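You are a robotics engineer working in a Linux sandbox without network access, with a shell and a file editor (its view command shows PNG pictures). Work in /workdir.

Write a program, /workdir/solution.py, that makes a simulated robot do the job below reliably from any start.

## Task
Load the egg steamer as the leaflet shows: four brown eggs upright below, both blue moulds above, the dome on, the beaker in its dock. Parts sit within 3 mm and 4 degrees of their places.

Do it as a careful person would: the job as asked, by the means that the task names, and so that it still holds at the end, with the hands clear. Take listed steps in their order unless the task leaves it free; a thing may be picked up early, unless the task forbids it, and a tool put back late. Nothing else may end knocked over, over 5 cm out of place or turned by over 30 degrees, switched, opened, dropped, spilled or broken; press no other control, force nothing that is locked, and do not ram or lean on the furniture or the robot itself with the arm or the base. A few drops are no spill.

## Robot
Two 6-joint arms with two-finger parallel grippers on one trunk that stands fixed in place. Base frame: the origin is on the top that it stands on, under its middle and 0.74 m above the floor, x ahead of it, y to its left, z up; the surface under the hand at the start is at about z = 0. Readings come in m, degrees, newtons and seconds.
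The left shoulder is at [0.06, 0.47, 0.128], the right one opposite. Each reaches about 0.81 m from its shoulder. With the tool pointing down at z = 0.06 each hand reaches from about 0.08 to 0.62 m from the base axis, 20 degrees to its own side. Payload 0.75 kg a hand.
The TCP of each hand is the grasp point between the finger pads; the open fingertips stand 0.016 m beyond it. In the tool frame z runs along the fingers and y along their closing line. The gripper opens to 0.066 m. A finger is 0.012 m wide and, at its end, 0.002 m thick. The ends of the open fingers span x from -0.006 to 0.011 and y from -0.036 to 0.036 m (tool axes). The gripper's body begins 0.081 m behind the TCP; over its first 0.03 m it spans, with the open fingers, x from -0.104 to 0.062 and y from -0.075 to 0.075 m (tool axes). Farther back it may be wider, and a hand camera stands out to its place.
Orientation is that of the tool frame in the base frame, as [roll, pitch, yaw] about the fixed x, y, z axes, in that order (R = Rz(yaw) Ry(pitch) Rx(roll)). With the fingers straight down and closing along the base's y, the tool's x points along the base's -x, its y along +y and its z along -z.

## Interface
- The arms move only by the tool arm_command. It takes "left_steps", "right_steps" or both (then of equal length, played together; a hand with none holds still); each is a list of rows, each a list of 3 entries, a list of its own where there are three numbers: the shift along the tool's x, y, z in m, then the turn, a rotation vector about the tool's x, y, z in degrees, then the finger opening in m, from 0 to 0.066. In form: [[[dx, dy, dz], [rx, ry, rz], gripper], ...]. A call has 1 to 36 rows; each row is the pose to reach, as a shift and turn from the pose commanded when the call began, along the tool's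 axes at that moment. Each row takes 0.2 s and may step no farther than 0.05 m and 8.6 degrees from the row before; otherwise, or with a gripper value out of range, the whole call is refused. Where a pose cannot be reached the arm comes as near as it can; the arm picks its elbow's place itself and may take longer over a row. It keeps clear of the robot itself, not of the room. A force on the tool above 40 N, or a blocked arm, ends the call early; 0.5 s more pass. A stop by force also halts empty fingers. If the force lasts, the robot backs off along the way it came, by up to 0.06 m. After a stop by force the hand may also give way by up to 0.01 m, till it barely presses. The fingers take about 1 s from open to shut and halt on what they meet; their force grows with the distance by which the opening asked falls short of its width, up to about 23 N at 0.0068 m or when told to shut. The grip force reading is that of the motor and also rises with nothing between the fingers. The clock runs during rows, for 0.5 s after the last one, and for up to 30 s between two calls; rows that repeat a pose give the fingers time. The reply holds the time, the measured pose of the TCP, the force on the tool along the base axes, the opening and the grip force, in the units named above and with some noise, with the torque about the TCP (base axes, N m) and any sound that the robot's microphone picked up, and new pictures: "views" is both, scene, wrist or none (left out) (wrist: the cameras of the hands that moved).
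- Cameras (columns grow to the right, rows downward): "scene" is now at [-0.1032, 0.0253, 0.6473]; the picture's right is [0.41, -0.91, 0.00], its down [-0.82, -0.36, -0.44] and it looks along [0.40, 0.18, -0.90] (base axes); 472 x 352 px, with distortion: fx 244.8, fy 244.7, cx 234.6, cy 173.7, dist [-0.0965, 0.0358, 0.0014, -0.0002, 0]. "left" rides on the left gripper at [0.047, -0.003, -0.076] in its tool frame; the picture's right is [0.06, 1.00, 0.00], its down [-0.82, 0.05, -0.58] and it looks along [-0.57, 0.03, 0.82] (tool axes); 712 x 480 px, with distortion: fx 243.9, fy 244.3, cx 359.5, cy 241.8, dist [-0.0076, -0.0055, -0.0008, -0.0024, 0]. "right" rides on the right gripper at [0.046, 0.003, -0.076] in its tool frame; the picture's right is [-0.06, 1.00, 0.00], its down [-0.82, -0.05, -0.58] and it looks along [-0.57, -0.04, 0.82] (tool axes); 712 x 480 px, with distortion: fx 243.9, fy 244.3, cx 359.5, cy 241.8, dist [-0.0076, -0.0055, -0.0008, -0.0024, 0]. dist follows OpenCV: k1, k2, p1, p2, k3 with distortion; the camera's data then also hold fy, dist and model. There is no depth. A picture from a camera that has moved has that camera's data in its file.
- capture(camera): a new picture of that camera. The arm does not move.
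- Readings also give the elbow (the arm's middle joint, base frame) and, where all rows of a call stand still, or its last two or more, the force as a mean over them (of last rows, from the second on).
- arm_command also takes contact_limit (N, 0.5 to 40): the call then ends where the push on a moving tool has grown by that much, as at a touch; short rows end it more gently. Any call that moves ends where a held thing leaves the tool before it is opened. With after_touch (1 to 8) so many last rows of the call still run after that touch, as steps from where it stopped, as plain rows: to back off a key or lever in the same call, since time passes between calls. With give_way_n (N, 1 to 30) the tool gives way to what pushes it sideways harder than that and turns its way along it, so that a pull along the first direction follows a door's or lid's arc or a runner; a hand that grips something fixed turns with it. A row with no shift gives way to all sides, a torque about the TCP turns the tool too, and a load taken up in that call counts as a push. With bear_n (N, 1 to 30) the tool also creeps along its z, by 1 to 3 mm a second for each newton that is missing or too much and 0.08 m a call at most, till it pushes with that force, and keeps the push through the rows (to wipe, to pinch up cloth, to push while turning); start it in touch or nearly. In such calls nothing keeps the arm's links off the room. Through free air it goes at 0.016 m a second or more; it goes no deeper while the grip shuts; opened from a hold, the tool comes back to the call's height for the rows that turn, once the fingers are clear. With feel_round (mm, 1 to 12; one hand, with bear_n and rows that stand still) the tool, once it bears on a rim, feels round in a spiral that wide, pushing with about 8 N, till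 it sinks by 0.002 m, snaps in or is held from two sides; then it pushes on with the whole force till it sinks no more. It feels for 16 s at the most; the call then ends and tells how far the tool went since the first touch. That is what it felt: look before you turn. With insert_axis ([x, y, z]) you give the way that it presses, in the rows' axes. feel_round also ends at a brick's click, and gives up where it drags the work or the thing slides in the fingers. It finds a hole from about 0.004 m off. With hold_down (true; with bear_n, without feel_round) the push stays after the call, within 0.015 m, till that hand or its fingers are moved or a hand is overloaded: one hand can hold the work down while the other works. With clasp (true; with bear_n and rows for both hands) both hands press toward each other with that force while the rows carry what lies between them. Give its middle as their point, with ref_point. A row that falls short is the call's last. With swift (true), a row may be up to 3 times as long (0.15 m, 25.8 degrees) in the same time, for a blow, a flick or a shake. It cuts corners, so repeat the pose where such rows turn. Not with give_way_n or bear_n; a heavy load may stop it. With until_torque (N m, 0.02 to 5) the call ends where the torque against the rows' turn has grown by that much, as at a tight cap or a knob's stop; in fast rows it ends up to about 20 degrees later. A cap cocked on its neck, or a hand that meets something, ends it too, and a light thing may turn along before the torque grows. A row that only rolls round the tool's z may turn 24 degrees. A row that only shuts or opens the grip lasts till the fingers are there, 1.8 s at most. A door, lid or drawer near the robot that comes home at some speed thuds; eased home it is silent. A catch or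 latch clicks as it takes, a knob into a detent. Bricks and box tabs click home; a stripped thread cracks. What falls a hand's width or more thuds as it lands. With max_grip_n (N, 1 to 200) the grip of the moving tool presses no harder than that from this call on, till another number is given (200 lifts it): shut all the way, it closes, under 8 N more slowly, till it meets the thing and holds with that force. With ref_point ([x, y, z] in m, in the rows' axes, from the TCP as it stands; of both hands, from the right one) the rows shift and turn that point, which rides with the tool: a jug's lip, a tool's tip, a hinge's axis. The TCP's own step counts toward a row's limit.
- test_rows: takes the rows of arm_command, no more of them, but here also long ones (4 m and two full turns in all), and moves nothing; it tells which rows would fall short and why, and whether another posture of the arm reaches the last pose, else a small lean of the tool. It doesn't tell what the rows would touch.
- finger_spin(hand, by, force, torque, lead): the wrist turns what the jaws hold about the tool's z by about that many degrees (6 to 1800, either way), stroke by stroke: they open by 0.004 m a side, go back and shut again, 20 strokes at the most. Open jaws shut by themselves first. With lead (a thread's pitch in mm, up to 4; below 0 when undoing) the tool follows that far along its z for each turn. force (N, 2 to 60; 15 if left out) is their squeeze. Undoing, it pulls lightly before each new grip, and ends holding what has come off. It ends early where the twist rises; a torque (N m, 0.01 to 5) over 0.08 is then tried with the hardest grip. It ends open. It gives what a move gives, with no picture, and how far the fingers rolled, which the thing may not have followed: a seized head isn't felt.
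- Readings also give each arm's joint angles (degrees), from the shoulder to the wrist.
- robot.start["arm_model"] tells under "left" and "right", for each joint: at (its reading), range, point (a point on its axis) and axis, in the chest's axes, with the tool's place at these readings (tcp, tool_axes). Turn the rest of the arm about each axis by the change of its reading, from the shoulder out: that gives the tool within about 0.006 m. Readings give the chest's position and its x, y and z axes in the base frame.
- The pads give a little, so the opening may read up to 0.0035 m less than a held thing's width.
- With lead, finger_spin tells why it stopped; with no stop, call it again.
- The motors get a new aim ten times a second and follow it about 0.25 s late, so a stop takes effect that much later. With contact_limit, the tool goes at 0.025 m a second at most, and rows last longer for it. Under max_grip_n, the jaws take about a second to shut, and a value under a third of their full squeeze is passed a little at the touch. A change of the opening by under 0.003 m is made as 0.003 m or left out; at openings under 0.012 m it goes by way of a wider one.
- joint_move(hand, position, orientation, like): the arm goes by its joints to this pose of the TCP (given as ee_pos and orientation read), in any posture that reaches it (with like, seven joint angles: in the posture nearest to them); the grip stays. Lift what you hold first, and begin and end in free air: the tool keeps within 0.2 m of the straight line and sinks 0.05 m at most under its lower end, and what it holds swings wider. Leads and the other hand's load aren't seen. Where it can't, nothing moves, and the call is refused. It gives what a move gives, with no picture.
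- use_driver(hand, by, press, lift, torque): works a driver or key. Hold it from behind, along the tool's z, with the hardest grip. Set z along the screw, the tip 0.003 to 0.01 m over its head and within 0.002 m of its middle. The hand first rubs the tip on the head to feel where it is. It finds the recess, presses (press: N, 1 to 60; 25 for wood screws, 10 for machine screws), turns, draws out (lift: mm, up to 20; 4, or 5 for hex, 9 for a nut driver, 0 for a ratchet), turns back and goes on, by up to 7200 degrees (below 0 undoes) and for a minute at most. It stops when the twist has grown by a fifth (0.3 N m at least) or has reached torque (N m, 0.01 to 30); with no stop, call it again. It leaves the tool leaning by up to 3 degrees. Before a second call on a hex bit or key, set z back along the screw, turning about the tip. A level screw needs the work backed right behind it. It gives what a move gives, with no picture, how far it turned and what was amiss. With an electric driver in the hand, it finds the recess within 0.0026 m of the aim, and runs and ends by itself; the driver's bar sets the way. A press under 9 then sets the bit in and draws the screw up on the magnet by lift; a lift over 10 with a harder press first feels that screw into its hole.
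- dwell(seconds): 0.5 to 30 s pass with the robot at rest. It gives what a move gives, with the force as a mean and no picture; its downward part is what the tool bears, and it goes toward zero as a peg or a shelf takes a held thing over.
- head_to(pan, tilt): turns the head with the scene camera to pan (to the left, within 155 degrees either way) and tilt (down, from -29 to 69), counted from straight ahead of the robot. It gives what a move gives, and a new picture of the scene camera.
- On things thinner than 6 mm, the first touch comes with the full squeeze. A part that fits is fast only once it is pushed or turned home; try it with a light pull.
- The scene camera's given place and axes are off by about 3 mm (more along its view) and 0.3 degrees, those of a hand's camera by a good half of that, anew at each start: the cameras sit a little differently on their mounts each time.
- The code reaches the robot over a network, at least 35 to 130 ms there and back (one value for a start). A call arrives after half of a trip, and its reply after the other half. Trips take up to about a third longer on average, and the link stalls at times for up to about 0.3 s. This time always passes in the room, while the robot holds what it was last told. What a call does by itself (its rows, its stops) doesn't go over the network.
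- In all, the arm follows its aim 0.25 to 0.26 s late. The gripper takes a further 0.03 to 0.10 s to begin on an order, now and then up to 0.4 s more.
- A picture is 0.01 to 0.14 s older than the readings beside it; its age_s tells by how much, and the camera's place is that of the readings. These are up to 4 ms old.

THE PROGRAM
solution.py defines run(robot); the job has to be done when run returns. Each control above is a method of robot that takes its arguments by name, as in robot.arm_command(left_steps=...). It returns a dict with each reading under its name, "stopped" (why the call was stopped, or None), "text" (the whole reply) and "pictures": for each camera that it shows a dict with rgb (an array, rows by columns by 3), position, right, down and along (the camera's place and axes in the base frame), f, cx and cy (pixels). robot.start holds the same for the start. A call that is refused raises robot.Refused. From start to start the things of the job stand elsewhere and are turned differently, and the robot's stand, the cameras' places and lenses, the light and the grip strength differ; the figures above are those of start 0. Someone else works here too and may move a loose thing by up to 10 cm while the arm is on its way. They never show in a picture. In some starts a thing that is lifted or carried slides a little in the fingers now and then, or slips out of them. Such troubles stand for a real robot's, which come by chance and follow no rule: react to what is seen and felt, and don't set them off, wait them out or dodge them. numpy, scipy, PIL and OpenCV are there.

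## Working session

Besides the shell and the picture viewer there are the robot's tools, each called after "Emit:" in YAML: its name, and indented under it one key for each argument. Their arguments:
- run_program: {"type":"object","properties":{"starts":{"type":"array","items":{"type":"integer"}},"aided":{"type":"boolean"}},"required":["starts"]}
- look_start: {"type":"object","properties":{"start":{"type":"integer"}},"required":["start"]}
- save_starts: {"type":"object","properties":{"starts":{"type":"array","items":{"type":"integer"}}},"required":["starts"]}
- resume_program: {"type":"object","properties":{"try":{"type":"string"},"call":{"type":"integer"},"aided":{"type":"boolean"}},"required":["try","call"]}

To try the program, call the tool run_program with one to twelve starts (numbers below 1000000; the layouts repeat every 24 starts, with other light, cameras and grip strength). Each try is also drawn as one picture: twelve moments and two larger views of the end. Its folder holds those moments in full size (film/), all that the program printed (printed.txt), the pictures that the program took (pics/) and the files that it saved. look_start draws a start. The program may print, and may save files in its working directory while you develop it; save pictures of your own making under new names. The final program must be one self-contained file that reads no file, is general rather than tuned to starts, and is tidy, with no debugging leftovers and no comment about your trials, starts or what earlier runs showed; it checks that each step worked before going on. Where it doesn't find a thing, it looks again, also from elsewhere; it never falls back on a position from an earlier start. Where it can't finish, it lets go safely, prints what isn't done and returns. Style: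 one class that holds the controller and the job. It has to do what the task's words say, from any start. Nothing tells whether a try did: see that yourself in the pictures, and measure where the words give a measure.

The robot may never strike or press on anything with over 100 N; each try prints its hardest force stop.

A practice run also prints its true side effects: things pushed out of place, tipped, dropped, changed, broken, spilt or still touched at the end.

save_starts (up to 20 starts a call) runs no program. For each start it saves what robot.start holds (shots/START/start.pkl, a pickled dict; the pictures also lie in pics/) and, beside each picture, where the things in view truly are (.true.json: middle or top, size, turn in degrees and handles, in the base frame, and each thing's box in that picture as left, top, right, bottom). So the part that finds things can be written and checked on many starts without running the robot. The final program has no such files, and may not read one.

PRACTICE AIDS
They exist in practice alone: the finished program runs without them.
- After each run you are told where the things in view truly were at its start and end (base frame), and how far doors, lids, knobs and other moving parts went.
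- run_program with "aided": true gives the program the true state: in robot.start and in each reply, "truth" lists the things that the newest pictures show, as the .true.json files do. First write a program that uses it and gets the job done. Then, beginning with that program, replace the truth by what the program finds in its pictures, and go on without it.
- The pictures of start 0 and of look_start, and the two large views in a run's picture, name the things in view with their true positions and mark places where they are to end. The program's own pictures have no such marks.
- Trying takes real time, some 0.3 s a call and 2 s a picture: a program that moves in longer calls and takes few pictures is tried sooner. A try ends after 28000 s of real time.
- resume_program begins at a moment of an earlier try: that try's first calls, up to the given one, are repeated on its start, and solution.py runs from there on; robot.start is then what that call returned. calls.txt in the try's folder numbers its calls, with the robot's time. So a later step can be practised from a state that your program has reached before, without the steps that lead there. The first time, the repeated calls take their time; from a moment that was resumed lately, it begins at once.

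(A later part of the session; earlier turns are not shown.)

```bash
cd /workdir; cat dev/src/p5_job.py
```

```text
    # ------------------------------------------------------------------------ choosing

    def grasps(self, kind):
        """Tool poses in a part's frame from which it can be held, by pitch and by yaw."""
        hold = GRIPS[kind]
        if kind == "pan":
            walls = [frame(about(Z, side * np.pi / 2) @ (0, (PAN[1 - side % 2] * MM - hold.width / 2), hold.point[Z]))
                     @ pointing(side * np.pi / 2 + flip) for side in range(4) for flip in (0, np.pi)]
            return np.array([walls]) @ frame((0, 0, -hold.depth))
        yaws = np.arange(0, 360, 15) * DEG
        return frame(hold.point) @ pointing(yaws, hold.pitches[:, None]) @ frame((0, 0, -hold.depth))

    def host_of(self, task):
        for thing in self.of_kind(task.host):
            return thing
        raise RuntimeError(f"the {task.host} isn't found")

    def free_seats(self, task, thing):
        """The poses of a step's seats that no other part is in, by their numbers."""
        others = [other.pose[:3, 3] for other in self.of_kind(task.kind) if other is not thing and not other.holder]
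        return {index: pose for index, pose in enumerate(self.host_of(task).pose @ task.seats)
                if all(length(pose[:3, 3] - other) > 0.03 for other in others)}

    def goals(self, task, thing):
        """Where a part may be let go: over which seat, how far above it, and that pose."""
        return [Record(seat=index, drop=drop, pose=raised(pose, drop))
                for index, pose in self.free_seats(task, thing).items() for drop in task.drops]

    def best_grasp(self, arm, thing, start, goals):
        """The effort of the easiest way for this hand to take a thing from a pose to one of the goals, and its grasp."""
        hold, grasps = GRIPS[thing.kind], self.grasps(thing.kind)
        picks = start @ grasps
        total = self.effort(arm, picks, hold.width + hold.slack, [thing]) + np.where(abs(picks[..., Z, Y]) < 0.25, 0, np.inf)
        if np.isfinite(total).any():
            turns = spin(np.array([0, np.pi] if thing.model.period else [0]))[:, None, None]
            placing = np.min([self.effort(arm, goal.pose @ turns @ grasps, hold.release, [thing]) + DROP_EFFORT * goal.drop
                              for goal in goals], (0, 1))
            total += (placing if thing.model.period else placing.min(1, keepdims=True)) + 2.5 * hold.pitches[:, None] ** 2
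        best = np.unravel_index(total.argmin(), total.shape)
        return Record(effort=total[best] + (not arm.calibrated), grasp=grasps[best], arm=arm, thing=thing, goals=goals)

    def direct_way(self, task, thing, start):
        return easiest(self.best_grasp(arm, thing, start, self.goals(task, thing)) for arm in self.arms)

    def relay_spots(self, task, thing, arm):
        """The few spots within this arm's reach from which a thing is most easily taken on to its seat."""
        spots = [spot for spot in self.bare_spots(thing) if length(spot[:3, 3] - arm.links.shoulder) < REACH + 0.03]
        spots.sort(key=lambda spot: max(length(spot[:3, 3] - other.links.shoulder) for other in self.arms))
        ways = [Record(effort=self.direct_way(task, thing, spot).effort, pose=spot, drop=0.0) for spot in spots[:6]]
        return sorted((way for way in ways if np.isfinite(way.effort)), key=lambda way: way.effort)

    def choose(self, task):
        """Which part to take next, with which hand and how: straight to its seat, or to a spot from which that can be done."""
        loose = [thing for thing in self.of_kind(task.kind) if thing.seat is None]
        if not loose:
            raise RuntimeError(f"no {task.kind} is found")
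        loose = [thing for thing in loose if not on_table(thing.pose)] or loose
        ways = [self.direct_way(task, thing, thing.pose) for thing in loose]
        if easiest(ways).effort > RELAY_EFFORT:
            for thing, arm in itertools.product(loose, self.arms):
                if np.isfinite(self.best_grasp(arm, thing, thing.pose, [Record(pose=thing.pose, drop=0.0)]).effort):
                    for spot in self.relay_spots(task, thing, arm)[:3]:
                        ways.append(self.best_grasp(arm, thing, thing.pose, [spot]))
                        ways[-1].effort += spot.effort + RELAY_EFFORT / 2
        if np.isinf(easiest(ways).effort):
            raise RuntimeError(f"there is no way to bring the {task.kind} to its place")
        return easiest(ways)

    def best_placing(self, arm, pose, any_turn=False):
        """The easiest way to bring the held thing to a pose: its turn about the upright, and the tool's pose."""
        thing = arm.held
        turns = spin(np.array([0, np.pi]) if thing.model.period and not any_turn else np.arange(0, 360, 7.5) * DEG)
        tools = pose @ turns @ inverse(thing.pose)
        efforts = self.effort(arm, tools, GRIPS[thing.kind].release)
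        return Record(effort=efforts.min(), turn=turns[efforts.argmin()], tool=tools[efforts.argmin()])

    def vantage(self, arm, thing, near):
        """A pose about the one given from which the hand's camera sees the thing well, if there is one."""
        view = self.blank_view(arm)
        steps = (-0.16, -0.1, -0.05, 0, 0.05, 0.1, 0.16)
        shifts = grid(steps, steps, (0.03, 0.06, 0.1))
        shifts = shifts[np.argsort(length(shifts))]
        poses = frame(shifts) @ near
        able = self.reachable(arm, poses)
        able[able] = self.clearance(arm, poses[able], arm.opening, cargo=True) > 0.015
        others = [other for other in self.things if other is not thing and not other.lost
                  and (other is arm.held or length(self.place_of(other)[:2, 3] - thing.pose[:2, 3]) < 0.15)]
        best = -np.inf, None
        for pose, shift in list(zip(poses[able], shifts[able]))[:70]:
            blockers = [(inverse(pose @ other.pose if other is arm.held else other.pose) @ thing.pose, other.model.blocks)
                        for other in others]
            relative = inverse(pose @ arm.mount) @ thing.pose
            points, ways, _ = visible_edges(view, thing.model, relative, blockers)
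            if len(points) >= 30:
                slopes = edge_normals(view, relative, points, ways)[2] * np.repeat([MM, DEG], 3)
                off_centre = 1 - unit(moved(relative, points).mean(0))[Z]
                score = np.linalg.slogdet(slopes.T @ slopes + np.eye(6))[1] - 12 * length(shift) - 16 * off_centre - 2 * self.whim()
                best = max(best, (score, pose), key=lambda entry: entry[0])
        return best[1]

    def side_look(self, arm, thing):
        """The tool's pose swung a quarter turn round a thing, to the side where that is easier."""
        pivot = frame(thing.pose[:3, 3])
        poses = pivot @ spin(np.array([-90, 90]) * DEG) @ inverse(pivot) @ self.tool_pose(arm)
        costs = abs(joints_for(arm.links, poses)[:, 5]) + 3 * ~self.reachable(arm, poses)
        return raised(poses[costs.argmin()], -0.04)

    def blank_view(self, arm):
        """What a hand's camera would have in sight, for choosing where to look from."""
        view = view_of(self.robot.start["pictures"][arm.name])
        mask_bodies(view, [moved(inverse(arm.mount), points) for points in hand_bodies(arm.opening or arm.gap)[:2]], 12)
        return view

    # ------------------------------------------------------------------------ taking and putting

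    def inspect(self, arm, thing, near):
        """Go where the hand's camera sees a thing well, and measure it; failing such a place, use the scene camera."""
        vantage = self.vantage(arm, thing, near)
        if vantage is None:
            seen = self.measure(self.look(), thing)
        else:
            self.travel(arm, vantage)
            seen = self.study(arm, thing, strict=True)[0]
        self.confirm(thing, seen)

    def confirm(self, thing, seen):
        if seen is False:
            thing.misses.append(thing.pose[:3, 3])
            self.lose(thing)
            raise RuntimeError(f"the {thing.kind} isn't where it was")

    def calibrate(self, arm):
        """See a large thing near by from three sides, which tells the errors of the arm's readings."""
        marks = [thing for thing in self.things if thing.kind in ("base", "holder") and not thing.lost]
        if marks:
            mark = min(marks, key=lambda thing: length(thing.pose[:3, 3] - arm.links.shoulder) - 0.15 * (thing.kind == "base"))
            for yaw, pitch in ((0, 0), (-70, -15), (50, -15)):
                offset = mark.pose[:3, 3] - arm.links.shoulder
                top = max(other.pose[Z, 3] + other.model.height for other in [mark] + self.riders(mark))
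                spot = mark.pose[:3, 3] - unit(offset * [1, 1, 0]) * max(length(offset) - 0.45, 0) + (0, 0, max(top, 0.06) + 0.01)
                self.inspect(arm, mark, frame(spot) @ pointing(np.arctan2(offset[Y], offset[X]) + yaw * DEG, pitch * DEG))
        arm.calibrated = True

    def holds(self, arm, thing):
        width = GRIPS[thing.kind].width
        return arm.opening == 0 and abs(arm.gap - width) < max(1.6 * MM, 0.2 * width)

    def approach(self, way):
        """Look at a thing from close by, choose the grasp anew, and look again from just above it."""
        arm, thing, hold = way.arm, way.thing, GRIPS[way.thing.kind]
        arm.opening, arm.squeeze = min(hold.width + hold.slack, WIDE_OPEN), 200
        self.inspect(arm, thing, raised(thing.pose @ way.grasp, 0.015))
        way = self.best_grasp(arm, thing, thing.pose, way.goals)
        if np.isinf(way.effort):
            raise RuntimeError(f"the {thing.kind} can't be taken as planned")
        planned = thing.pose @ way.grasp
        self.travel(arm, within_reach(arm.links, raised(planned, 0.04)[None])[0])
        self.confirm(thing, self.study(arm, thing, strict=True)[0])
        change = twist_of(inverse(planned) @ thing.pose @ way.grasp)
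        if length(change[:3]) > 6 * MM or length(change[3:]) > 8 * DEG:
            raise RuntimeError(f"the {thing.kind} has moved")
        return way.grasp

    def take(self, way):
        arm, thing, hold = way.arm, way.thing, GRIPS[way.thing.kind]
        grasp = self.approach(way)
        self.settle(arm, thing.pose @ grasp, 1.2 * MM)
        self.set_fingers(arm, 0, hold.force)
        if not self.holds(arm, thing):
            raise RuntimeError(f"the fingers shut to {arm.gap:.4f} m on the {thing.kind}")
        pose = inverse(self.tool_pose(arm)) @ thing.pose
        pose[Y, 3] -= (pose @ grasp)[Y, 3]
        arm.held, thing.holder, thing.taken_from = thing, arm, thing.pose
        thing.doubtful = thing.fresh = False
        self.assume(thing, pose, seen_from(pose, spread(1.1, 1.5, 0.7, hold.sway)))
        self.rise(arm, 0.03)
        self.check_hold(arm)

    def check_hold(self, arm, host=None):
        """See how the held thing sits in the fingers. Tells whether its host, if given, seems to be in place."""
        thing = arm.held
        self.doubt[thing.slot, thing.slot] += seen_from(thing.pose, spread(0.3, 0.4 * GRIPS[thing.kind].sway))
        *there, held = self.study(arm, *filter(None, [host, thing]))
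        if held is False or not self.holds(arm, thing):
            thing.doubtful = True
            raise RuntimeError(f"the {thing.kind} isn't in the fingers as it was")
        return there != [False]

    def let_go(self, arm, drop=0.0):
        thing = arm.held
        self.set_fingers(arm, max(GRIPS[thing.kind].release, LEAST_OPEN))
        pose = raised(self.place_of(thing), -drop)
        thing.holder = arm.held = None
        self.assume(thing, pose, seen_from(frame((0, 0, -thing.model.height / 2)), spread(2, 2, 1.5, 4)))
        self.rise(arm, 0.045)
        arm.opening = WIDE_OPEN

    def misfit(self, thing, seat):
        """How far a thing is from sitting at this pose: sideways, in height, and in tilt and turn."""
        pose = inverse(seat) @ self.place_of(thing)
        shift = moved(pose, np.array([(0, 0, thing.model.height / 2)]))[0] - (0, 0, thing.model.height / 2)
        turn = wrapped(heading(pose), thing.model.period) if thing.model.period else 0.0
        return np.array([length(shift[:2]), abs(shift[Z]), lean(pose), abs(turn)])

    def limits_of(self, thing):
        """The misfit that is allowed. It grows a little each time that the part had to be taken again."""
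        return GRIPS[thing.kind].limits * (1 + 0.1 * thing.misfits)

    def insert(self, arm, task, goal, placing):
        """Lower the held part into its seat. If it catches on the rim, it leans away from there: try again that way."""
        thing, host, press = arm.held, self.host_of(task), GRIPS[task.kind].press

        def tool_at(height):
            seat = host.pose @ task.seats[goal.seat] @ placing.turn
            if not thing.model.period:
                seat = seat @ spin(heading(inverse(seat) @ placing.tool @ thing.pose))
            return raised(seat @ inverse(thing.pose), height)

        for _ in range(2):
            self.inspect(arm, host, tool_at(task.entry))
            self.travel(arm, tool_at(task.entry + 0.015))
            if self.check_hold(arm, host):
                break
        aside = np.zeros(2)
        for guess in ASIDE:
            shift = frame((*aside, 0))
            self.settle(arm, shift @ tool_at(task.entry + 3 * MM), 1.0 * MM, thing.pose)
            target = shift @ tool_at(goal.drop - press)
            short = self.touch_down(arm, target)
            miss = ((self.tool_pose(arm) - target) @ thing.pose)[:2, 3]
            self.check_hold(arm, host)
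            misfit = self.misfit(thing, raised(host.pose @ task.seats[goal.seat], goal.drop and goal.drop - press))
            if short < press + 3 * MM and (misfit < self.limits_of(thing)).all():
                return
            away = (self.place_of(thing) - host.pose)[:2, Z]
            aside = aside + unit(away) * max(miss @ unit(away) + 1.6 * MM, 0) if length(away) > 1.2 * DEG else guess
            self.glide(arm, tool_at(task.entry + 0.012))
            self.check_hold(arm, host)
        thing.doubtful = True
        raise RuntimeError(f"the {thing.kind} doesn't go in")

    def put_in(self, arm, task, goal, placing):
        thing = arm.held
        self.insert(arm, task, goal, placing)
        self.let_go(arm, goal.drop)
        if not self.sits_well(arm, task, thing, self.tool_pose(arm) @ frame((0, 0, 0.03))):
            thing.misfits += 1
            raise RuntimeError(f"the {thing.kind} doesn't sit well")

    def sits_well(self, arm, task, thing, near):
        """Look whether a part sits in one of its seats, and note that. An egg's lean only shows from two sides."""
        self.inspect(arm, thing, near)
        if thing.model.nod:
            self.inspect(arm, thing, self.side_look(arm, thing))
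        for index, pose in self.free_seats(task, thing).items():
            if (self.misfit(thing, pose) < self.limits_of(thing)).all():
                thing.seat, thing.on_base = index, inverse(self.base.pose) @ thing.pose
        return thing.seat is not None

    def set_down(self, arm, spots):
        """Stand the held thing on the table, at the first of the spots that will do."""
        thing = arm.held
        placings = [self.best_placing(arm, spot, thing.doubtful) for spot in spots]
        placing = min(placings, key=lambda placing: max(placing.effort, RELAY_EFFORT), default=None)
        if placing is None or np.isinf(placing.effort):
            raise RuntimeError(f"there is no room to set the {thing.kind} down")
        self.travel(arm, raised(placing.tool, 0.025))
        spot = placing.tool @ thing.pose
        self.study(arm, thing)
        self.settle(arm, raised(spot @ inverse(thing.pose), 0.02 if thing.doubtful else 0.005), 1.5 * MM)
        self.touch_down(arm, raised(spot @ inverse(thing.pose), -0.02 if thing.doubtful else -GRIPS[thing.kind].press))
        self.let_go(arm)
        self.assume(thing, spot, spread(4, 5, 0.1, 0.1))
        thing.fresh = True

    def spots_near(self, arm):
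        """Where the held thing could go: back where it came from, or to a bare spot, the nearest first."""
        thing = arm.held
        spots = sorted(self.bare_spots(thing), key=lambda spot: length(spot[:3, 3] - self.tool_pose(arm)[:3, 3]))
        return [thing.taken_from] * on_table(thing.taken_from) + spots

    def deliver(self, arm, task):
        """Put the held part in, or else where it can be taken better."""
        thing = arm.held
        goal, placing = min(((goal, self.best_placing(arm, goal.pose)) for goal in self.goals(task, thing)),
                            key=lambda option: option[1].effort + DROP_EFFORT * option[0].drop)
        if thing.doubtful:
            self.set_down(arm, self.spots_near(arm))
        elif np.isfinite(placing.effort):
            self.put_in(arm, task, goal, placing)
        else:
            self.set_down(arm, [spot.pose for spot in self.relay_spots(task, thing, arm)] + self.spots_near(arm))

    # ------------------------------------------------------------------------ the job

    def steps_left(self):
        return [task for task in STEPS
                if sum(thing.kind == task.kind and thing.seat is not None for thing in self.things) < len(task.seats)]

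    def make_ready(self, arm):
        for other in self.arms:
            if other is not arm:
                self.park(other)
        if not arm.calibrated:
            self.calibrate(arm)

    def work_on(self, task):
        """Bring one part of a step nearer to its seat."""
        self.look_round(("base", task.kind))
        for thing in self.of_kind(task.kind):
            if thing.fresh and not on_table(thing.pose):
                near = raised(frame(thing.pose[:3, 3]), thing.model.height) @ pointing(0)
                arm = min(self.arms, key=lambda arm: length(near[:3, 3] - arm.links.shoulder) + 0.1 * (not arm.calibrated))
                self.make_ready(arm)
                if self.sits_well(arm, task, thing, near):
                    return
        if not any(arm.held for arm in self.arms):
            way = self.choose(task)
            self.make_ready(way.arm)
            self.take(way)
        self.deliver(next(arm for arm in self.arms if arm.held), task)

    def back_off(self):
        """After a trouble: note what has left the fingers, open empty hands, and lift low hands clear."""
        for arm in self.arms:
            thing = arm.held
            if thing and not self.holds(arm, thing):
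                thing.pose, thing.lost = self.place_of(thing), True
                thing.holder = arm.held = None
            if not arm.held and arm.opening == 0:
                self.set_fingers(arm, arm.gap + 0.014)
            if self.clearance(arm, self.tool_pose(arm)[None], arm.gap, cargo=True)[0] < 0.02:
                self.rise(arm, 0.045)

    def attempt(self, action, *arguments):
        try:
            action(*arguments)
            return True
        except (RuntimeError, self.robot.Refused) as trouble:
            print(f"Trouble: {trouble}")
            return False

    def clear_view(self):
        for arm in reversed(self.arms):
            if self.tool_pose(arm)[Z, 3] < arm.rest[Z, 3] - 0.01:
                self.rise(arm, arm.rest[Z, 3] - self.tool_pose(arm)[Z, 3])
            self.park(arm)

    def finish(self, arm):
        if arm.held:
            self.set_down(arm, self.spots_near(arm))
        self.park(arm)

    def run(self):
        self.attempt(self.clear_view)
        seated = 0
        while self.steps_left() and self.tries < TRIES:
            if not self.attempt(self.work_on, self.steps_left()[0]):
                self.attempt(self.back_off)
            count = sum(thing.seat is not None for thing in self.things)
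            self.tries, seated = 0 if count > seated else self.tries + 1, max(count, seated)
        for arm in self.arms:
            self.attempt(self.finish, arm)
        left = [task.kind for task in self.steps_left()]
        print(f"Not done: {', '.join(left)}." if left else "The steamer is loaded.")


def run(robot):
    SteamerLoader(robot).run()
```

```bash
cd /workdir; sed -n 225,310p dev/src/p4_job.py; cat dev/src/p1_geometry.py
```

```text
        errors, poses = self.errors, [other.pose for other in self.things]
        change = np.zeros(len(self.doubt))
        for _ in range(2):
            guess, slopes = self.relation(view, thing)
            slopes = fit.slopes @ slopes
            surprise = fit.pulls - fit.slopes @ twist_of(inverse(fit.pose) @ guess) + slopes @ change
            gain = np.linalg.solve(slopes @ self.doubt @ slopes.T + noise, slopes @ self.doubt).T
            change = gain @ surprise
            self.errors = errors + change[:len(errors)]
            for other, pose in zip(self.things, poses):
                other.pose = pose @ pose_of(change[other.slot])
        kept = np.eye(len(self.doubt)) - gain @ slopes
        self.doubt = kept @ self.doubt @ kept.T + gain @ noise @ gain.T

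    def measure(self, view, thing, slack=None, least=POOR_MATCH):
        """True if the thing shows where it was expected or within the slack, False if not, None if it is hidden."""
        fit = self.fit(view, thing)
        if fit is None or fit.count < 20:
            return None
        if slack is not None and (fit.match < GOOD_MATCH or fit.strain > 12):
            wider = self.fit(view, thing, slack)
            if (wider and wider.count >= 20 and wider.strain < 18
                    and wider.match - 0.004 * wider.strain > fit.match - 0.004 * fit.strain + 0.08):
                fit = wider
        if fit.match < least or fit.strain > 60:
            return False
        self.absorb(view, thing, fit)
        return True

    def settle_turn(self, view, thing):
        """From afar a thing's quarter turns look alike. Pick the right one in a view from close by."""
        pose, matches = thing.pose, []
        quarters = spin(np.arange(0, max(thing.model.period - DEG, DEG), np.pi / 2))
        for quarter in quarters:
            thing.pose = pose @ quarter
            fit = self.fit(view, thing, self.slack_of(thing))
            matches.append(fit.match * fit.count ** 0.3 if fit else 0.0)
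        thing.pose, thing.fresh = pose, np.sum(np.array(matches) > 0.85 * max(matches)) != 1
        if np.argmax(matches):
            self.assume(thing, pose @ quarters[np.argmax(matches)], self.slack_of(thing) / 2)

    def slack_of(self, thing):
        """How a thing may have shifted since it was last seen: in the fingers, or on what it stands on."""
        if thing.holder:
            return seen_from(thing.pose, np.diag(np.r_[4 * MM, 1 * MM, 5 * MM, 3 * DEG, 8 * DEG, 3 * DEG] ** 2))
        if not on_table(thing.pose):
            return seen_from(frame((0, 0, -thing.model.height / 2)), spread(3, 4, 7, 7))
        upright = frame(thing.pose[:3, 3])
        return seen_from(inverse(upright) @ thing.pose, spread(8, 8, 0.1, 0.1))

    def study(self, arm, *subjects, strict=False):
        """Look with a hand's camera and measure the subjects and the large things near by. Tells how each subject did.

        A strict look asks for a good match, though for less each time that a thing has missed it.
        """
        view = self.look(arm)
        eye = self.camera_pose(view)[:3, 3]
        for thing in self.things:
            if (thing.kind in LANDMARKS and not (thing.lost or thing.fresh) and length(self.place_of(thing)[:3, 3] - eye) < 0.35
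                    and not any(thing is subject for subject in subjects)):
                self.measure(view, thing)
        for thing in subjects:
            if thing.fresh:
                self.settle_turn(view, thing)
        return [self.measure(view, thing, self.slack_of(thing), max(POOR_MATCH, strict * (GOOD_MATCH - 0.06 * len(thing.misses))))
                for thing in subjects]

    def vacant(self, spots, thing, room=0.008):
        """Whether these spots on the table have so much room from all other things."""
        free = block_distances(MAST[:1], spots[:, None])[:, 0] > room - 0.008
        for other in self.things:
            if other is not thing and not other.lost and not other.holder:
                if (other.kind, thing.kind) != ("holder", "egg") or not thing.lost:
                    free &= block_distances(other.model.blocks, moved(inverse(other.pose), spots)[:, None]).min(-1) > room
        return free

    def footing(self, thing, spot):
        """Where a thing's foot is at this spot: on the table or, for an egg in the holder, a little above it."""
        cradled = thing.kind == "egg" and any(abs(moved(inverse(holder.pose), spot[None])[0, :2]).max() < HOLDER[X] * MM
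                                              for holder in self.of_kind("holder"))
        return np.r_[spot[:2], 3 * MM * cradled]

    def candidates(self, view, thing):
        """Poses on the table or in its seat at which a view may show the thing, each with a score."""
        camera = self.camera_pose(view)
        spacing = 0.005 if thing.model.radius < 0.05 else 0.01
"""Load the egg steamer in the leaflet's order: pan, rack, eggs, tier, moulds, dome, beaker.

Things are found by their colours and measured by fitting their outlines to the pictures. One Kalman
filter takes all these fits and keeps the places of the things together with the errors of the arms'
readings and of the cameras' mounts. Grasps and paths are chosen for reach and clearance. Every
part is looked at before it is taken, while it is held and after it is put in.

Lengths are in metres and angles in radians, except in the tables of shapes (millimetres).
A pose is a 4 x 4 matrix; a twist is a shift followed by a rotation vector.
"""
import itertools
from types import SimpleNamespace as Record

import cv2
import numpy as np
from scipy.spatial.transform import Rotation

MM = 0.001
DEG = np.pi / 180
X, Y, Z = range(3)


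# ---------------------------------------------------------------------------- geometry

def about(axis, angle):
    """Rotation matrices about a coordinate axis."""
    angle = np.asarray(angle, float)
    i, j = (axis + 1) % 3, (axis + 2) % 3
    rotation = np.zeros(angle.shape + (3, 3))
    rotation[..., axis, axis] = 1
    rotation[..., i, i] = rotation[..., j, j] = np.cos(angle)
    rotation[..., j, i] = np.sin(angle)
    rotation[..., i, j] = -np.sin(angle)
    return rotation


def frame(position=(0, 0, 0), rotation=np.eye(3)):
    position = np.asarray(position, float)
    pose = np.zeros(np.broadcast_shapes(position.shape[:-1], rotation.shape[:-2]) + (4, 4))
    pose[..., :3, :3] = rotation
    pose[..., :3, 3] = position
    pose[..., 3, 3] = 1
    return pose


def spin(angle):
    return frame(rotation=about(Z, angle))


def raised(pose, height):
    return frame((0, 0, height)) @ pose


def upward(pose, height):
    """Poses on the way straight up."""
    return frame(np.linspace(0, 1, 2 + int(height / 0.012))[:, None] * (0, 0, height)) @ pose


def inverse(pose):
    back = np.swapaxes(pose[..., :3, :3], -1, -2)
    return frame(-(back @ pose[..., :3, 3:])[..., 0], back)


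def moved(pose, points):
    """Points (n x 3) taken through one pose or through each of many."""
    return points @ np.swapaxes(pose[..., :3, :3], -1, -2) + pose[..., None, :3, 3]


def pose_of(twist):
    twist = np.asarray(twist, float)
    return frame(twist[..., :3], Rotation.from_rotvec(twist[..., 3:]).as_matrix())


def twist_of(pose):
    return np.concatenate([pose[..., :3, 3], Rotation.from_matrix(pose[..., :3, :3]).as_rotvec()], -1)


def heading(pose):
    return np.arctan2(pose[..., Y, X], pose[..., X, X])


def lean(pose):
    return np.arccos(np.clip(pose[..., Z, Z], -1, 1))


def wrapped(angle, period=2 * np.pi):
    return (angle + period / 2) % period - period / 2


def length(vectors):
    return np.linalg.norm(vectors, axis=-1)


def unit(vectors):
    return vectors / (length(vectors)[..., None] + 1e-12)


def grid(*axes):
    return np.stack(np.meshgrid(*axes, indexing="ij"), -1).reshape(-1, len(axes)).astype(float)


def adjoint(pose):
    """Takes twists from a pose's own frame to the frame that the pose is given in."""
    rotation = pose[:3, :3]
    return np.block([[rotation, np.cross(pose[:3, 3], rotation.T).T], [np.zeros((3, 3)), rotation]])


def seen_from(pose, covariance):
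    """The covariance of a twist, taken into the frame of this pose."""
    change = adjoint(inverse(pose))
    return change @ covariance @ change.T


def spread(shift, turn, rise=None, tilt=None):
    """Covariance of a twist from standard deviations in millimetres and degrees."""
    rise = shift if rise is None else rise
    tilt = turn if tilt is None else tilt
    return np.diag(np.r_[shift * MM, shift * MM, rise * MM, tilt * DEG, tilt * DEG, turn * DEG] ** 2)


# ---------------------------------------------------------------------------- arm kinematics

JOINTS = [0, 1, 3, 4, 5, 6]
LINK_MASSES = (0.8, 1.1, 1.1)
REACH = 0.588


def links_of(model, chest):
    """Link sizes and joint ranges from the robot's own description of an arm."""
    points = np.array(model["point"])[JOINTS] + chest
    waist = np.arctan2(-model["axis"][1][X], model["axis"][1][Y])
    upper = (about(Z, waist) @ about(Y, model["at"][1] * DEG)).T @ (points[2] - points[1])
    return Record(shoulder=points[1], upper=upper * [1, 0, 1], fore=length(points[4] - points[2]),
                  hand=length(np.array(model["tcp"]) + chest - points[4]),
                  limits=np.array(model["range"])[JOINTS] * DEG)


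def chain(links, joints):
    """The tool's pose, the elbow, the wrist and the joints' axes at these joint angles."""
    rotations = [np.eye(3)]
    axes = (Z, Y, Y, Z, Y, Z)
    for index, axis in enumerate(axes):
        rotations.append(rotations[-1] @ about(axis, joints[..., index]))
    elbow = links.shoulder + rotations[2] @ links.upper
    wrist = elbow + links.fore * rotations[3][..., Z]
    return Record(tool=frame(wrist + links.hand * rotations[6][..., Z], rotations[6]), elbow=elbow, wrist=wrist,
                  axes=[rotation[..., axis] for rotation, axis in zip(rotations[1:], axes)])


def joints_for(links, tool):
    """Joint angles, elbow up, that give these tool poses."""
    wrist = tool[..., :3, 3] - links.hand * tool[..., :3, Z] - links.shoulder
    upper, span = length(links.upper), length(wrist)
    bend = np.arccos(np.clip((span ** 2 - upper ** 2 - links.fore ** 2) / (2 * upper * links.fore), -1, 1))
    slope = (np.arctan2(length(wrist[..., :2]), wrist[..., Z])
             - np.arctan2(links.fore * np.sin(bend), upper + links.fore * np.cos(bend)))
    crook = np.arctan2(links.upper[X], links.upper[Z])
    waist = np.arctan2(wrist[..., Y], wrist[..., X])
    rest = np.swapaxes(about(Z, waist) @ about(Y, slope + bend), -1, -2) @ tool[..., :3, :3]
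    return np.stack([waist, slope - crook, bend + crook, np.arctan2(rest[..., Y, Z], rest[..., X, Z]), lean(rest),
                     np.arctan2(rest[..., Z, Y], -rest[..., Z, X])], -1)


def within_reach(links, path):
    """The path, drawn level toward the shoulder where the wrist wouldn't reach."""
    wrist = path[:, :3, 3] - links.hand * path[:, :3, Z] - links.shoulder
    excess = np.maximum(length(wrist[:, :2]) - np.sqrt(np.maximum(REACH ** 2 - wrist[:, Z] ** 2, 0)), 0)
    return frame(-unit(wrist * [1, 1, 0]) * excess[:, None]) @ path


def pointing(yaw, pitch=0.0):
    """A hand pointing down; yaw turns its front from the base's x, pitch swings its fingers to the front."""
    return frame(rotation=about(Z, yaw) @ about(Y, np.pi - np.asarray(pitch)))


def weight_torques(links, joints, load=0.0):
    """Torque (N m) that the arm's weight and a load (kg) at the TCP put on each joint."""
    arm = chain(links, joints)
    tcp = arm.tool[..., :3, 3]
    weights = [(1, LINK_MASSES[0], links.shoulder + 0.66 * (arm.elbow - links.shoulder)),
               (2, LINK_MASSES[1], (arm.elbow + arm.wrist) / 2),
               (5, LINK_MASSES[2], arm.wrist + 0.4 * (tcp - arm.wrist)), (5, load, tcp)]
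    pivots = [links.shoulder, links.shoulder, arm.elbow, arm.wrist, arm.wrist, arm.wrist]
    torques = []
    for index, (axis, pivot) in enumerate(zip(arm.axes, pivots)):
        moment = sum(9.81 * mass * (centre - pivot) for last, mass, centre in weights if last >= index)
        torques.append(axis[..., Y] * moment[..., X] - axis[..., X] * moment[..., Y])
    return np.stack(torques, -1)
```

```bash
cd /workdir; cat dev/src/p2_shapes.py
```

```text
# ---------------------------------------------------------------------------- shapes

# How the colour changes when an edge is crossed from the inside to the outside.
DARK, LIGHT, WARM, BLUE, ANY = (1, 1, 1), (-1, -1, -1), (-1, 0, 1), (1, 0, -1), (0, 0, 0)
# Which part of a rim makes an edge: the range of the cosine between its outward way and the camera.
ALL_ROUND, FAR_SIDE, NEAR_SIDE = (-1, 1), (-1, -0.03), (0.12, 1)
SOLID = 1000

# Colours against the table's, as logarithms of red/green, blue/green and green: mean and deviation.
COLOURS = {
    "table": ((0.0, 0.0, -0.1), (0.03, 0.035, 0.2)),
    "cream": ((0.13, -0.2, -0.1), (0.04, 0.07, 0.3)),
    "paper": ((0.115, -0.1, 0.0), (0.03, 0.03, 0.25)),
    "steel": ((0.13, -0.08, -0.7), (0.035, 0.035, 0.6)),
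    "grey": ((0.02, -0.025, -0.82), (0.03, 0.03, 0.24)),
    "teal": ((-0.045, -0.015, -0.62), (0.03, 0.03, 0.18)),
    "black": ((0.06, -0.03, -1.6), (0.1, 0.1, 0.35)),
    "shell": ((0.47, -0.54, -0.38), (0.08, 0.08, 0.3)),
    "wood": ((0.31, -0.44, -0.19), (0.05, 0.06, 0.25)),
    "yolk": ((0.15, -0.57, 0.15), (0.09, 0.18, 0.16)),
    "amber": ((0.45, -1.05, -0.6), (0.18, 0.42, 0.5)),
}


def outline(half_x, half_y, corner, z, at=(0, 0), step=5.0):
    """Points round a level rounded rectangle, and the outward way at each."""
    points, outward = [], []
    corners = np.array([(1, 1), (-1, 1), (-1, -1), (1, -1), (1, 1)]) * (half_x - corner, half_y - corner)
    for side, (first, second) in enumerate(zip(corners, corners[1:])):
        count = max(6, round(corner * np.pi / 2 / step))
        straight = round(length(second - first) / step)
        angles = (side + np.r_[(np.arange(count) + 0.5) / count, np.ones(straight)]) * np.pi / 2
        share = np.r_[np.zeros(count), (np.arange(straight) + 0.5) / max(straight, 1)]
        outward.append(np.c_[np.cos(angles), np.sin(angles), 0 * angles])
        points.append(np.c_[first + share[:, None] * (second - first) + at, 0 * angles + z] + corner * outward[-1])
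    return np.vstack(points) * MM, np.vstack(outward)


def disc(radius):
    return radius, radius, radius


def rim(size, z, tint, facing=ALL_ROUND, at=(0, 0)):
    """Rows of point, outward way, tint and facing range for an edge that lies level in the part."""
    points, outward = outline(*size, z, at)
    return np.c_[points, outward, np.tile(tint + facing, (len(points), 1))]


def body(levels, tint):
    """A convex body through these (size, z) levels, of which the silhouette is seen."""
    return np.vstack([outline(*size, z, step=1.5)[0] for size, z in levels]), tint


def solid(size, bottom, top, wall=SOLID, at=(0, 0)):
    """An upright rounded block, or a tube if it has a wall."""
    return np.array([*at, *size, bottom, top, wall]) * MM


def patch(colour, points, weight=1.0):
    """Points that show a colour or, with a weight below zero, don't."""
    return colour, np.array(points, float) * MM, weight


def ring(size, z, at=(0, 0)):
    return outline(*size, z, at, step=20)[0] / MM


def edges(rims=(), bodies=()):
    return Record(rims=np.vstack([np.zeros((0, 11)), *rims]), bodies=bodies)


def shape(near, far=None, solids=(), glass=(), patches=(), period=0.0, mass=0.05, nod=0.0):
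    """Near and far are the edges that show from close by and from afar.

    Solids hide what lies behind them and glass doesn't. A period of 0 marks a round thing.
    Nod is how far (degrees) a picture may deceive about its lean toward the camera.
    """
    blocks = np.array([*solids, *glass])
    return Record(near=near, far=far or near, solids=blocks[:len(solids)], blocks=blocks,
                  patches=patches, period=period * DEG, mass=mass, nod=nod * DEG, height=blocks[:, 6].max(),
                  radius=(length(blocks[:, :2]) + length(blocks[:, 2:4] - blocks[:, 4:5]) + blocks[:, 4]).max(),
                  skin=np.vstack([outline(*block[2:5] / MM, z / MM, block[:2] / MM, step=15)[0]
                                  for block in blocks for z in block[5:7]]))


BASE_OUTSIDE, RECESS, WELL = (79, 73, 33), (72.85, 66.85, 27), (64.7, 58.7, 18.7)
TRAY, TIER_INSIDE = (71, 65, 25.2), (68.05, 62.05, 22.3)
PAN, PAN_INSIDE, DOME = (62.5, 56.5, 16.7), (59.9, 53.9, 14.1), (67, 61, 21)
DOCK = (103.6, 0)
RACK_HOLES = list(itertools.product((-34, 34), (-30, 30)))
HOLDER_HOLES = list(itertools.product((-34, 34), (-34, 34)))
TIER_RINGS = [(-36, 0), (36, 0)]
EGG_LEVELS = [(disc(21.65 * np.sqrt(1 - up ** 2) * (1 + 0.07 * up + 0.025 * up ** 2)), 28 + 28 * up)
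              for up in np.sin(np.linspace(-1.52, 1.52, 40))]
BEAKER_LEVELS = [(disc(15), 0), (disc(18.1), 60)]
DOME_KNOB = [(disc(14), 51.7), (disc(14), 63.5), (disc(11), 67)]
HOLDER = (61, 61, 14)
LEAFLET_SLOPE = 0.506


def leaflet_points(across, heights):
    return np.array([(LEAFLET_SLOPE * z, y, z) for y, z in grid(across, heights)])


SHAPES = {
    "base": shape(
        edges([rim(BASE_OUTSIDE, 60.6, ANY, FAR_SIDE), rim(BASE_OUTSIDE, 60.6, LIGHT, NEAR_SIDE), rim(RECESS, 60.6, DARK),
               rim(RECESS, 51, LIGHT, FAR_SIDE), rim(WELL, 50.4, DARK, (-1, 0)), rim(WELL, 50.4, ANY, (0, 1)),
               rim(WELL, 28.1, LIGHT, (-1, -0.15)), rim(disc(45.2), 28.3, ANY),
               rim(disc(20.85), 27.7, ANY, at=DOCK), rim(disc(16.95), 27.7, DARK, at=DOCK)]),
        edges([rim(BASE_OUTSIDE, 60.6, LIGHT, NEAR_SIDE), rim(disc(45.2), 28.3, BLUE), rim(disc(15), 27.7, DARK, at=DOCK),
               rim(disc(20.9), 0, WARM, NEAR_SIDE, DOCK)], [body([(BASE_OUTSIDE, 0), (BASE_OUTSIDE, 60.6)], ANY)]),
        solids=[solid(BASE_OUTSIDE, 50.4, 60.6, 6), solid(BASE_OUTSIDE, 28, 50.4, 14.3), solid(BASE_OUTSIDE, 0, 28),
                solid(disc(21), 0, 27.7, 4, DOCK)],
        patches=[patch("cream", ring((76, 70, 30), 61)), patch("cream", ring((62, 56, 18), 51)),
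                 patch("paper", ring(disc(25), 29.3), 0.4), patch("cream", ring(disc(15), 22, DOCK), 1.5),
                 patch("cream", ring((150, 100, 50), 15, (10, 0)), -0.5)],
        period=360),
    "pan": shape(
        edges([rim(PAN, 19, ANY), rim(PAN_INSIDE, 18.85, ANY), rim(PAN_INSIDE, 4.1, ANY, (-1, -0.2))]),
        edges([], [body([(PAN, 0), (PAN, 19)], ANY)]),
        solids=[solid(PAN, 3, 19, 2.7), solid(PAN, 0, 3)],
        patches=[patch("steel", ring((52, 46, 10), 12)), patch("steel", ring(disc(25), 12), 0.5),
                 patch("steel", ring((76, 70, 25), 10), -1)],
        period=180, mass=0.1),
    "rack": shape(
        edges([rim(TRAY, 3.8, ANY, (-1, 0)), rim(TRAY, 0.2, ANY, (0, 1))]
              + [rim(disc(19), z, tint, side, at) for at in RACK_HOLES
                 for z, tint, side in ((3.8, ANY, (0, 1)), (4.1, DARK, (-1, -0.25)), (0.4, ANY, (-1, 0)))]),
        edges([rim(TRAY, 2, ANY)] + [rim(disc(18.3), 2, ANY, at=at) for at in RACK_HOLES]),
        solids=[solid(TRAY, -0.3, 0), solid(disc(6), 4, 36), solid(disc(8), 36, 50)],
        glass=[solid(TRAY, 0, 4)],
        patches=[patch("grey", ring((64, 58, 20), 3)), patch("grey", ring((30, 3, 3), 3), 0.4),
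                 patch("grey", np.vstack([ring(disc(7), 2, at)[::4] for at in RACK_HOLES]), -1),
                 patch("grey", ring((82, 76, 32), 0), -0.5)],
        period=180),
    "tier": shape(
        edges([rim(TRAY, 63, DARK, FAR_SIDE), rim(TIER_INSIDE, 63, DARK, (-1, -0.15)), rim(TIER_INSIDE, 56.5, LIGHT, (-1, -0.3))]
              + [rim(disc(20.05), 60.85, DARK, (-1, -0.15), at) for at in TIER_RINGS]
              + [rim(disc(22.45), 60.85, LIGHT, (0.15, 1), at) for at in TIER_RINGS]
              + [rim(disc(22.45), 56.4, DARK, (0.4, 1), at) for at in TIER_RINGS]
              + [rim((25.25, 1.85, 1.85), 55.8, DARK, (-1, -0.1), (0, y)) for y in (-48, -40, -32, 32, 40, 48)]),
        edges([rim(disc(20), 58, ANY, at=at) for at in TIER_RINGS], [body([(TRAY, 0), (TRAY, 63)], DARK)]),
        solids=[solid(TRAY, 53, 55.8), solid(TRAY, 55.8, 63, 2.9), solid(disc(6.5), 55.8, 89)],
        glass=[solid(TRAY, 0, 53, 3)],
        patches=[patch("grey", ring((62, 56, 18), 62)), patch("grey", ring((34, 26, 10), 60)),
                 patch("grey", ring((84, 78, 34), 62), -0.7)],
        period=180, mass=0.12),
    "dome": shape(
        edges([rim((64, 58, 18), 0, ANY, (-1, -0.2))], [body([(DOME, 0), (DOME, 43)], ANY), body(DOME_KNOB, DARK)]),
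        edges([], [body([(DOME, 0), (DOME, 42)], ANY), body(DOME_KNOB, DARK)]),
        solids=[solid(disc(7), 45, 51), solid(disc(14), 51, 67)],
        glass=[solid(DOME, 0, 45)],
        patches=[patch("teal", ring((56, 50, 15), 25)), patch("black", ring(disc(6), 60), 0.7),
                 patch("teal", ring((88, 82, 32), 25), -0.5)],
        period=180, mass=0.09),
    "egg": shape(
        edges([], [body(EGG_LEVELS, WARM)]),
        solids=[solid(disc(14.5), 0, 8), solid(disc(19), 8, 16), solid(disc(21.7), 16, 46), solid(disc(17), 46, 56)],
        patches=[patch("shell", np.vstack([ring(disc(13), 28)[::2], ring(disc(5), 38)[::6], ring(disc(5), 18)[::6]])),
                 patch("shell", ring(disc(32), 28), -0.6)],
        mass=0.06, nod=4),
    "mould": shape(
        edges([rim(disc(21.8), 30, WARM, (0, 1)), rim(disc(21.7), 28.5, WARM, (-1, 0))],
              [body([(disc(18.3), 0), (disc(24.05), 30)], BLUE)]),
        edges([rim(disc(21), 29, WARM), rim(disc(18), 0, DARK, (0.25, 1))]),
        solids=[solid(disc(17), 0, 12), solid(disc(24), 24, 27), solid(disc(24), 27, 30, 2)],
        glass=[solid(disc(22), 10, 24)],
        patches=[patch("yolk", ring(disc(13), 28)), patch("yolk", ring(disc(30), 28), -0.6)],
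        mass=0.04),
    "beaker": shape(
        edges([rim(disc(15), 60, DARK), rim(disc(18.1), 60, LIGHT, (0.2, 1)), rim(disc(12.5), 4, BLUE)], [body(BEAKER_LEVELS, WARM)]),
        edges([rim(disc(13), 60, DARK)], [body(BEAKER_LEVELS, WARM)]),
        solids=[solid(disc(16), 0, 30, 3), solid(disc(18), 30, 60, 3)],
        patches=[patch("amber", np.vstack([ring(disc(9), z)[::3] for z in (15, 35, 55)])),
                 patch("amber", ring(disc(36), 35), -0.5)],
        mass=0.02),
    "holder": shape(
        edges([rim(HOLDER, 19, WARM, FAR_SIDE), rim(HOLDER, 0, WARM, NEAR_SIDE)]
              + [rim(disc(19), 19, DARK, FAR_SIDE, at) for at in HOLDER_HOLES]),
        solids=[solid(HOLDER, 0, 19)],
        patches=[patch("wood", ring((56, 56, 14), 19)), patch("wood", ring((72, 72, 20), 12), -1),
                 patch("wood", np.vstack([grid([0], range(-50, 51, 10), [19]), grid(range(-50, 51, 10), [0], [19])]))],
        period=90),
    "leaflet": shape(
        edges([], [(leaflet_points((-210, 210), (0, 265)) * MM, ANY)]),
        glass=[solid((150, 210, 1), 0, z + 24, at=(150 + LEAFLET_SLOPE * z, 0)) for z in range(0, 265, 24)],
        patches=[patch("paper", leaflet_points(range(-200, 201, 40), range(10, 260, 40))),
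                 patch("paper", leaflet_points((-228, 228), range(10, 260, 20)), -0.5),
                 patch("paper", grid([-15], range(-200, 201, 20), [0]), -0.5)],
        period=360),
}
MAST = np.array([solid(disc(53), 0, 40), solid(disc(42), 40, 85), solid(disc(32), 85, 200, at=(-10, 0)),
                 solid(disc(34), 200, 400, at=(-35, 0)), solid(disc(38), 400, 600, at=(-80, 0)),
                 solid(disc(90), 580, 800, at=(-130, 0))])
TURRET = np.array([solid(disc(104), 0, 25), solid(disc(68), 25, 165), solid((70, 50, 10), 0, 65, at=(-140, 0))])


def block_distances(blocks, points):
    """Signed level distance of points (... x blocks x 3) from the outline of each block."""
    beyond = abs(points[..., :2] - blocks[:, :2]) - blocks[:, 2:4] + blocks[:, 4:5]
    return length(np.maximum(beyond, 0)) + np.minimum(beyond.max(-1), 0) - blocks[:, 4]


def distance_from(blocks, points):
    """Signed distance of points from the nearest of the blocks."""
    points = points[..., None, :]
    level = block_distances(blocks, points)
    level = np.maximum(level, -level - blocks[:, 7])
    upright = np.maximum(blocks[:, 5] - points[..., Z], points[..., Z] - blocks[:, 6])
    outside = np.hypot(np.maximum(level, 0), np.maximum(upright, 0))
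    return (outside + np.minimum(np.maximum(level, upright), 0)).min(-1)


def hidden_by(blocks, points, eye, margin):
    """Whether the blocks, grown by the margin, stand between each of the points and the eye."""
    points = points[:, None]
    sight = eye - points
    climb = np.where(abs(sight[..., Z]) < 1e-6, 1e-6, sight[..., Z])
    ends = np.stack([blocks[:, 5] - points[..., Z], blocks[:, 6] - points[..., Z]]) / climb
    first, last = np.maximum(ends.min(0), 1.5 * MM / length(sight)), np.minimum(ends.max(0), 1)
    nearest = ((blocks[:, :2] - points[..., :2]) * sight[..., :2]).sum(-1) / (length(sight[..., :2]) ** 2 + 1e-12)
    shares = np.stack([first, (first + last) / 2, last, np.clip(nearest, first, last)])
    level = block_distances(blocks, points + shares[..., None] * sight)
    return ((first < last) & (level.min(0) < margin) & (level.max(0) > -blocks[:, 7] - margin)).any(-1)


def hand_bodies(gap):
    """Corner points, in the tool's frame, of the two fingers and of the other bodies of a hand."""
    sections = [(16, -6, 6, 2), (-30, -21, 18, 23), (-46, -29, 28, 26), (-70, -29, 24, 32)]
    finger = np.vstack([grid((back, front), (0, thick), [z]) for z, back, front, thick in sections]) * MM
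    finger[:, Y] += gap / 2
    boxes = [grid((-30, 30), (-75, 75), (-111, -81)), grid((20, 62), (-22, 22), (-115, -72)),
             grid((-104, -20), (-32, 32), (-150, -85)), grid((-36, 36), (-36, 36), (-235, -111))]
    return [finger, finger * [1, -1, 1]] + [box * MM for box in boxes]


def hand_points(gap):
    """Points on the hand's surface, and how much room each should have beyond that of the fingers."""
    left, right, *boxes = hand_bodies(gap)
    shares = np.linspace(0, 1, 6, endpoint=False)[:, None, None]
    fingers = np.vstack([(finger[:-4] + shares * (finger[4:] - finger[:-4])).reshape(-1, 3) for finger in (left, right)])
    rest = np.vstack([grid(*(np.linspace(low, high, 2 + int((high - low) / 0.036)) for low, high in zip(box[0], box[-1])))
                      for box in boxes])
    return np.vstack([fingers, rest]), np.r_[np.zeros(len(fingers)), np.full(len(rest), 6 * MM)]
```

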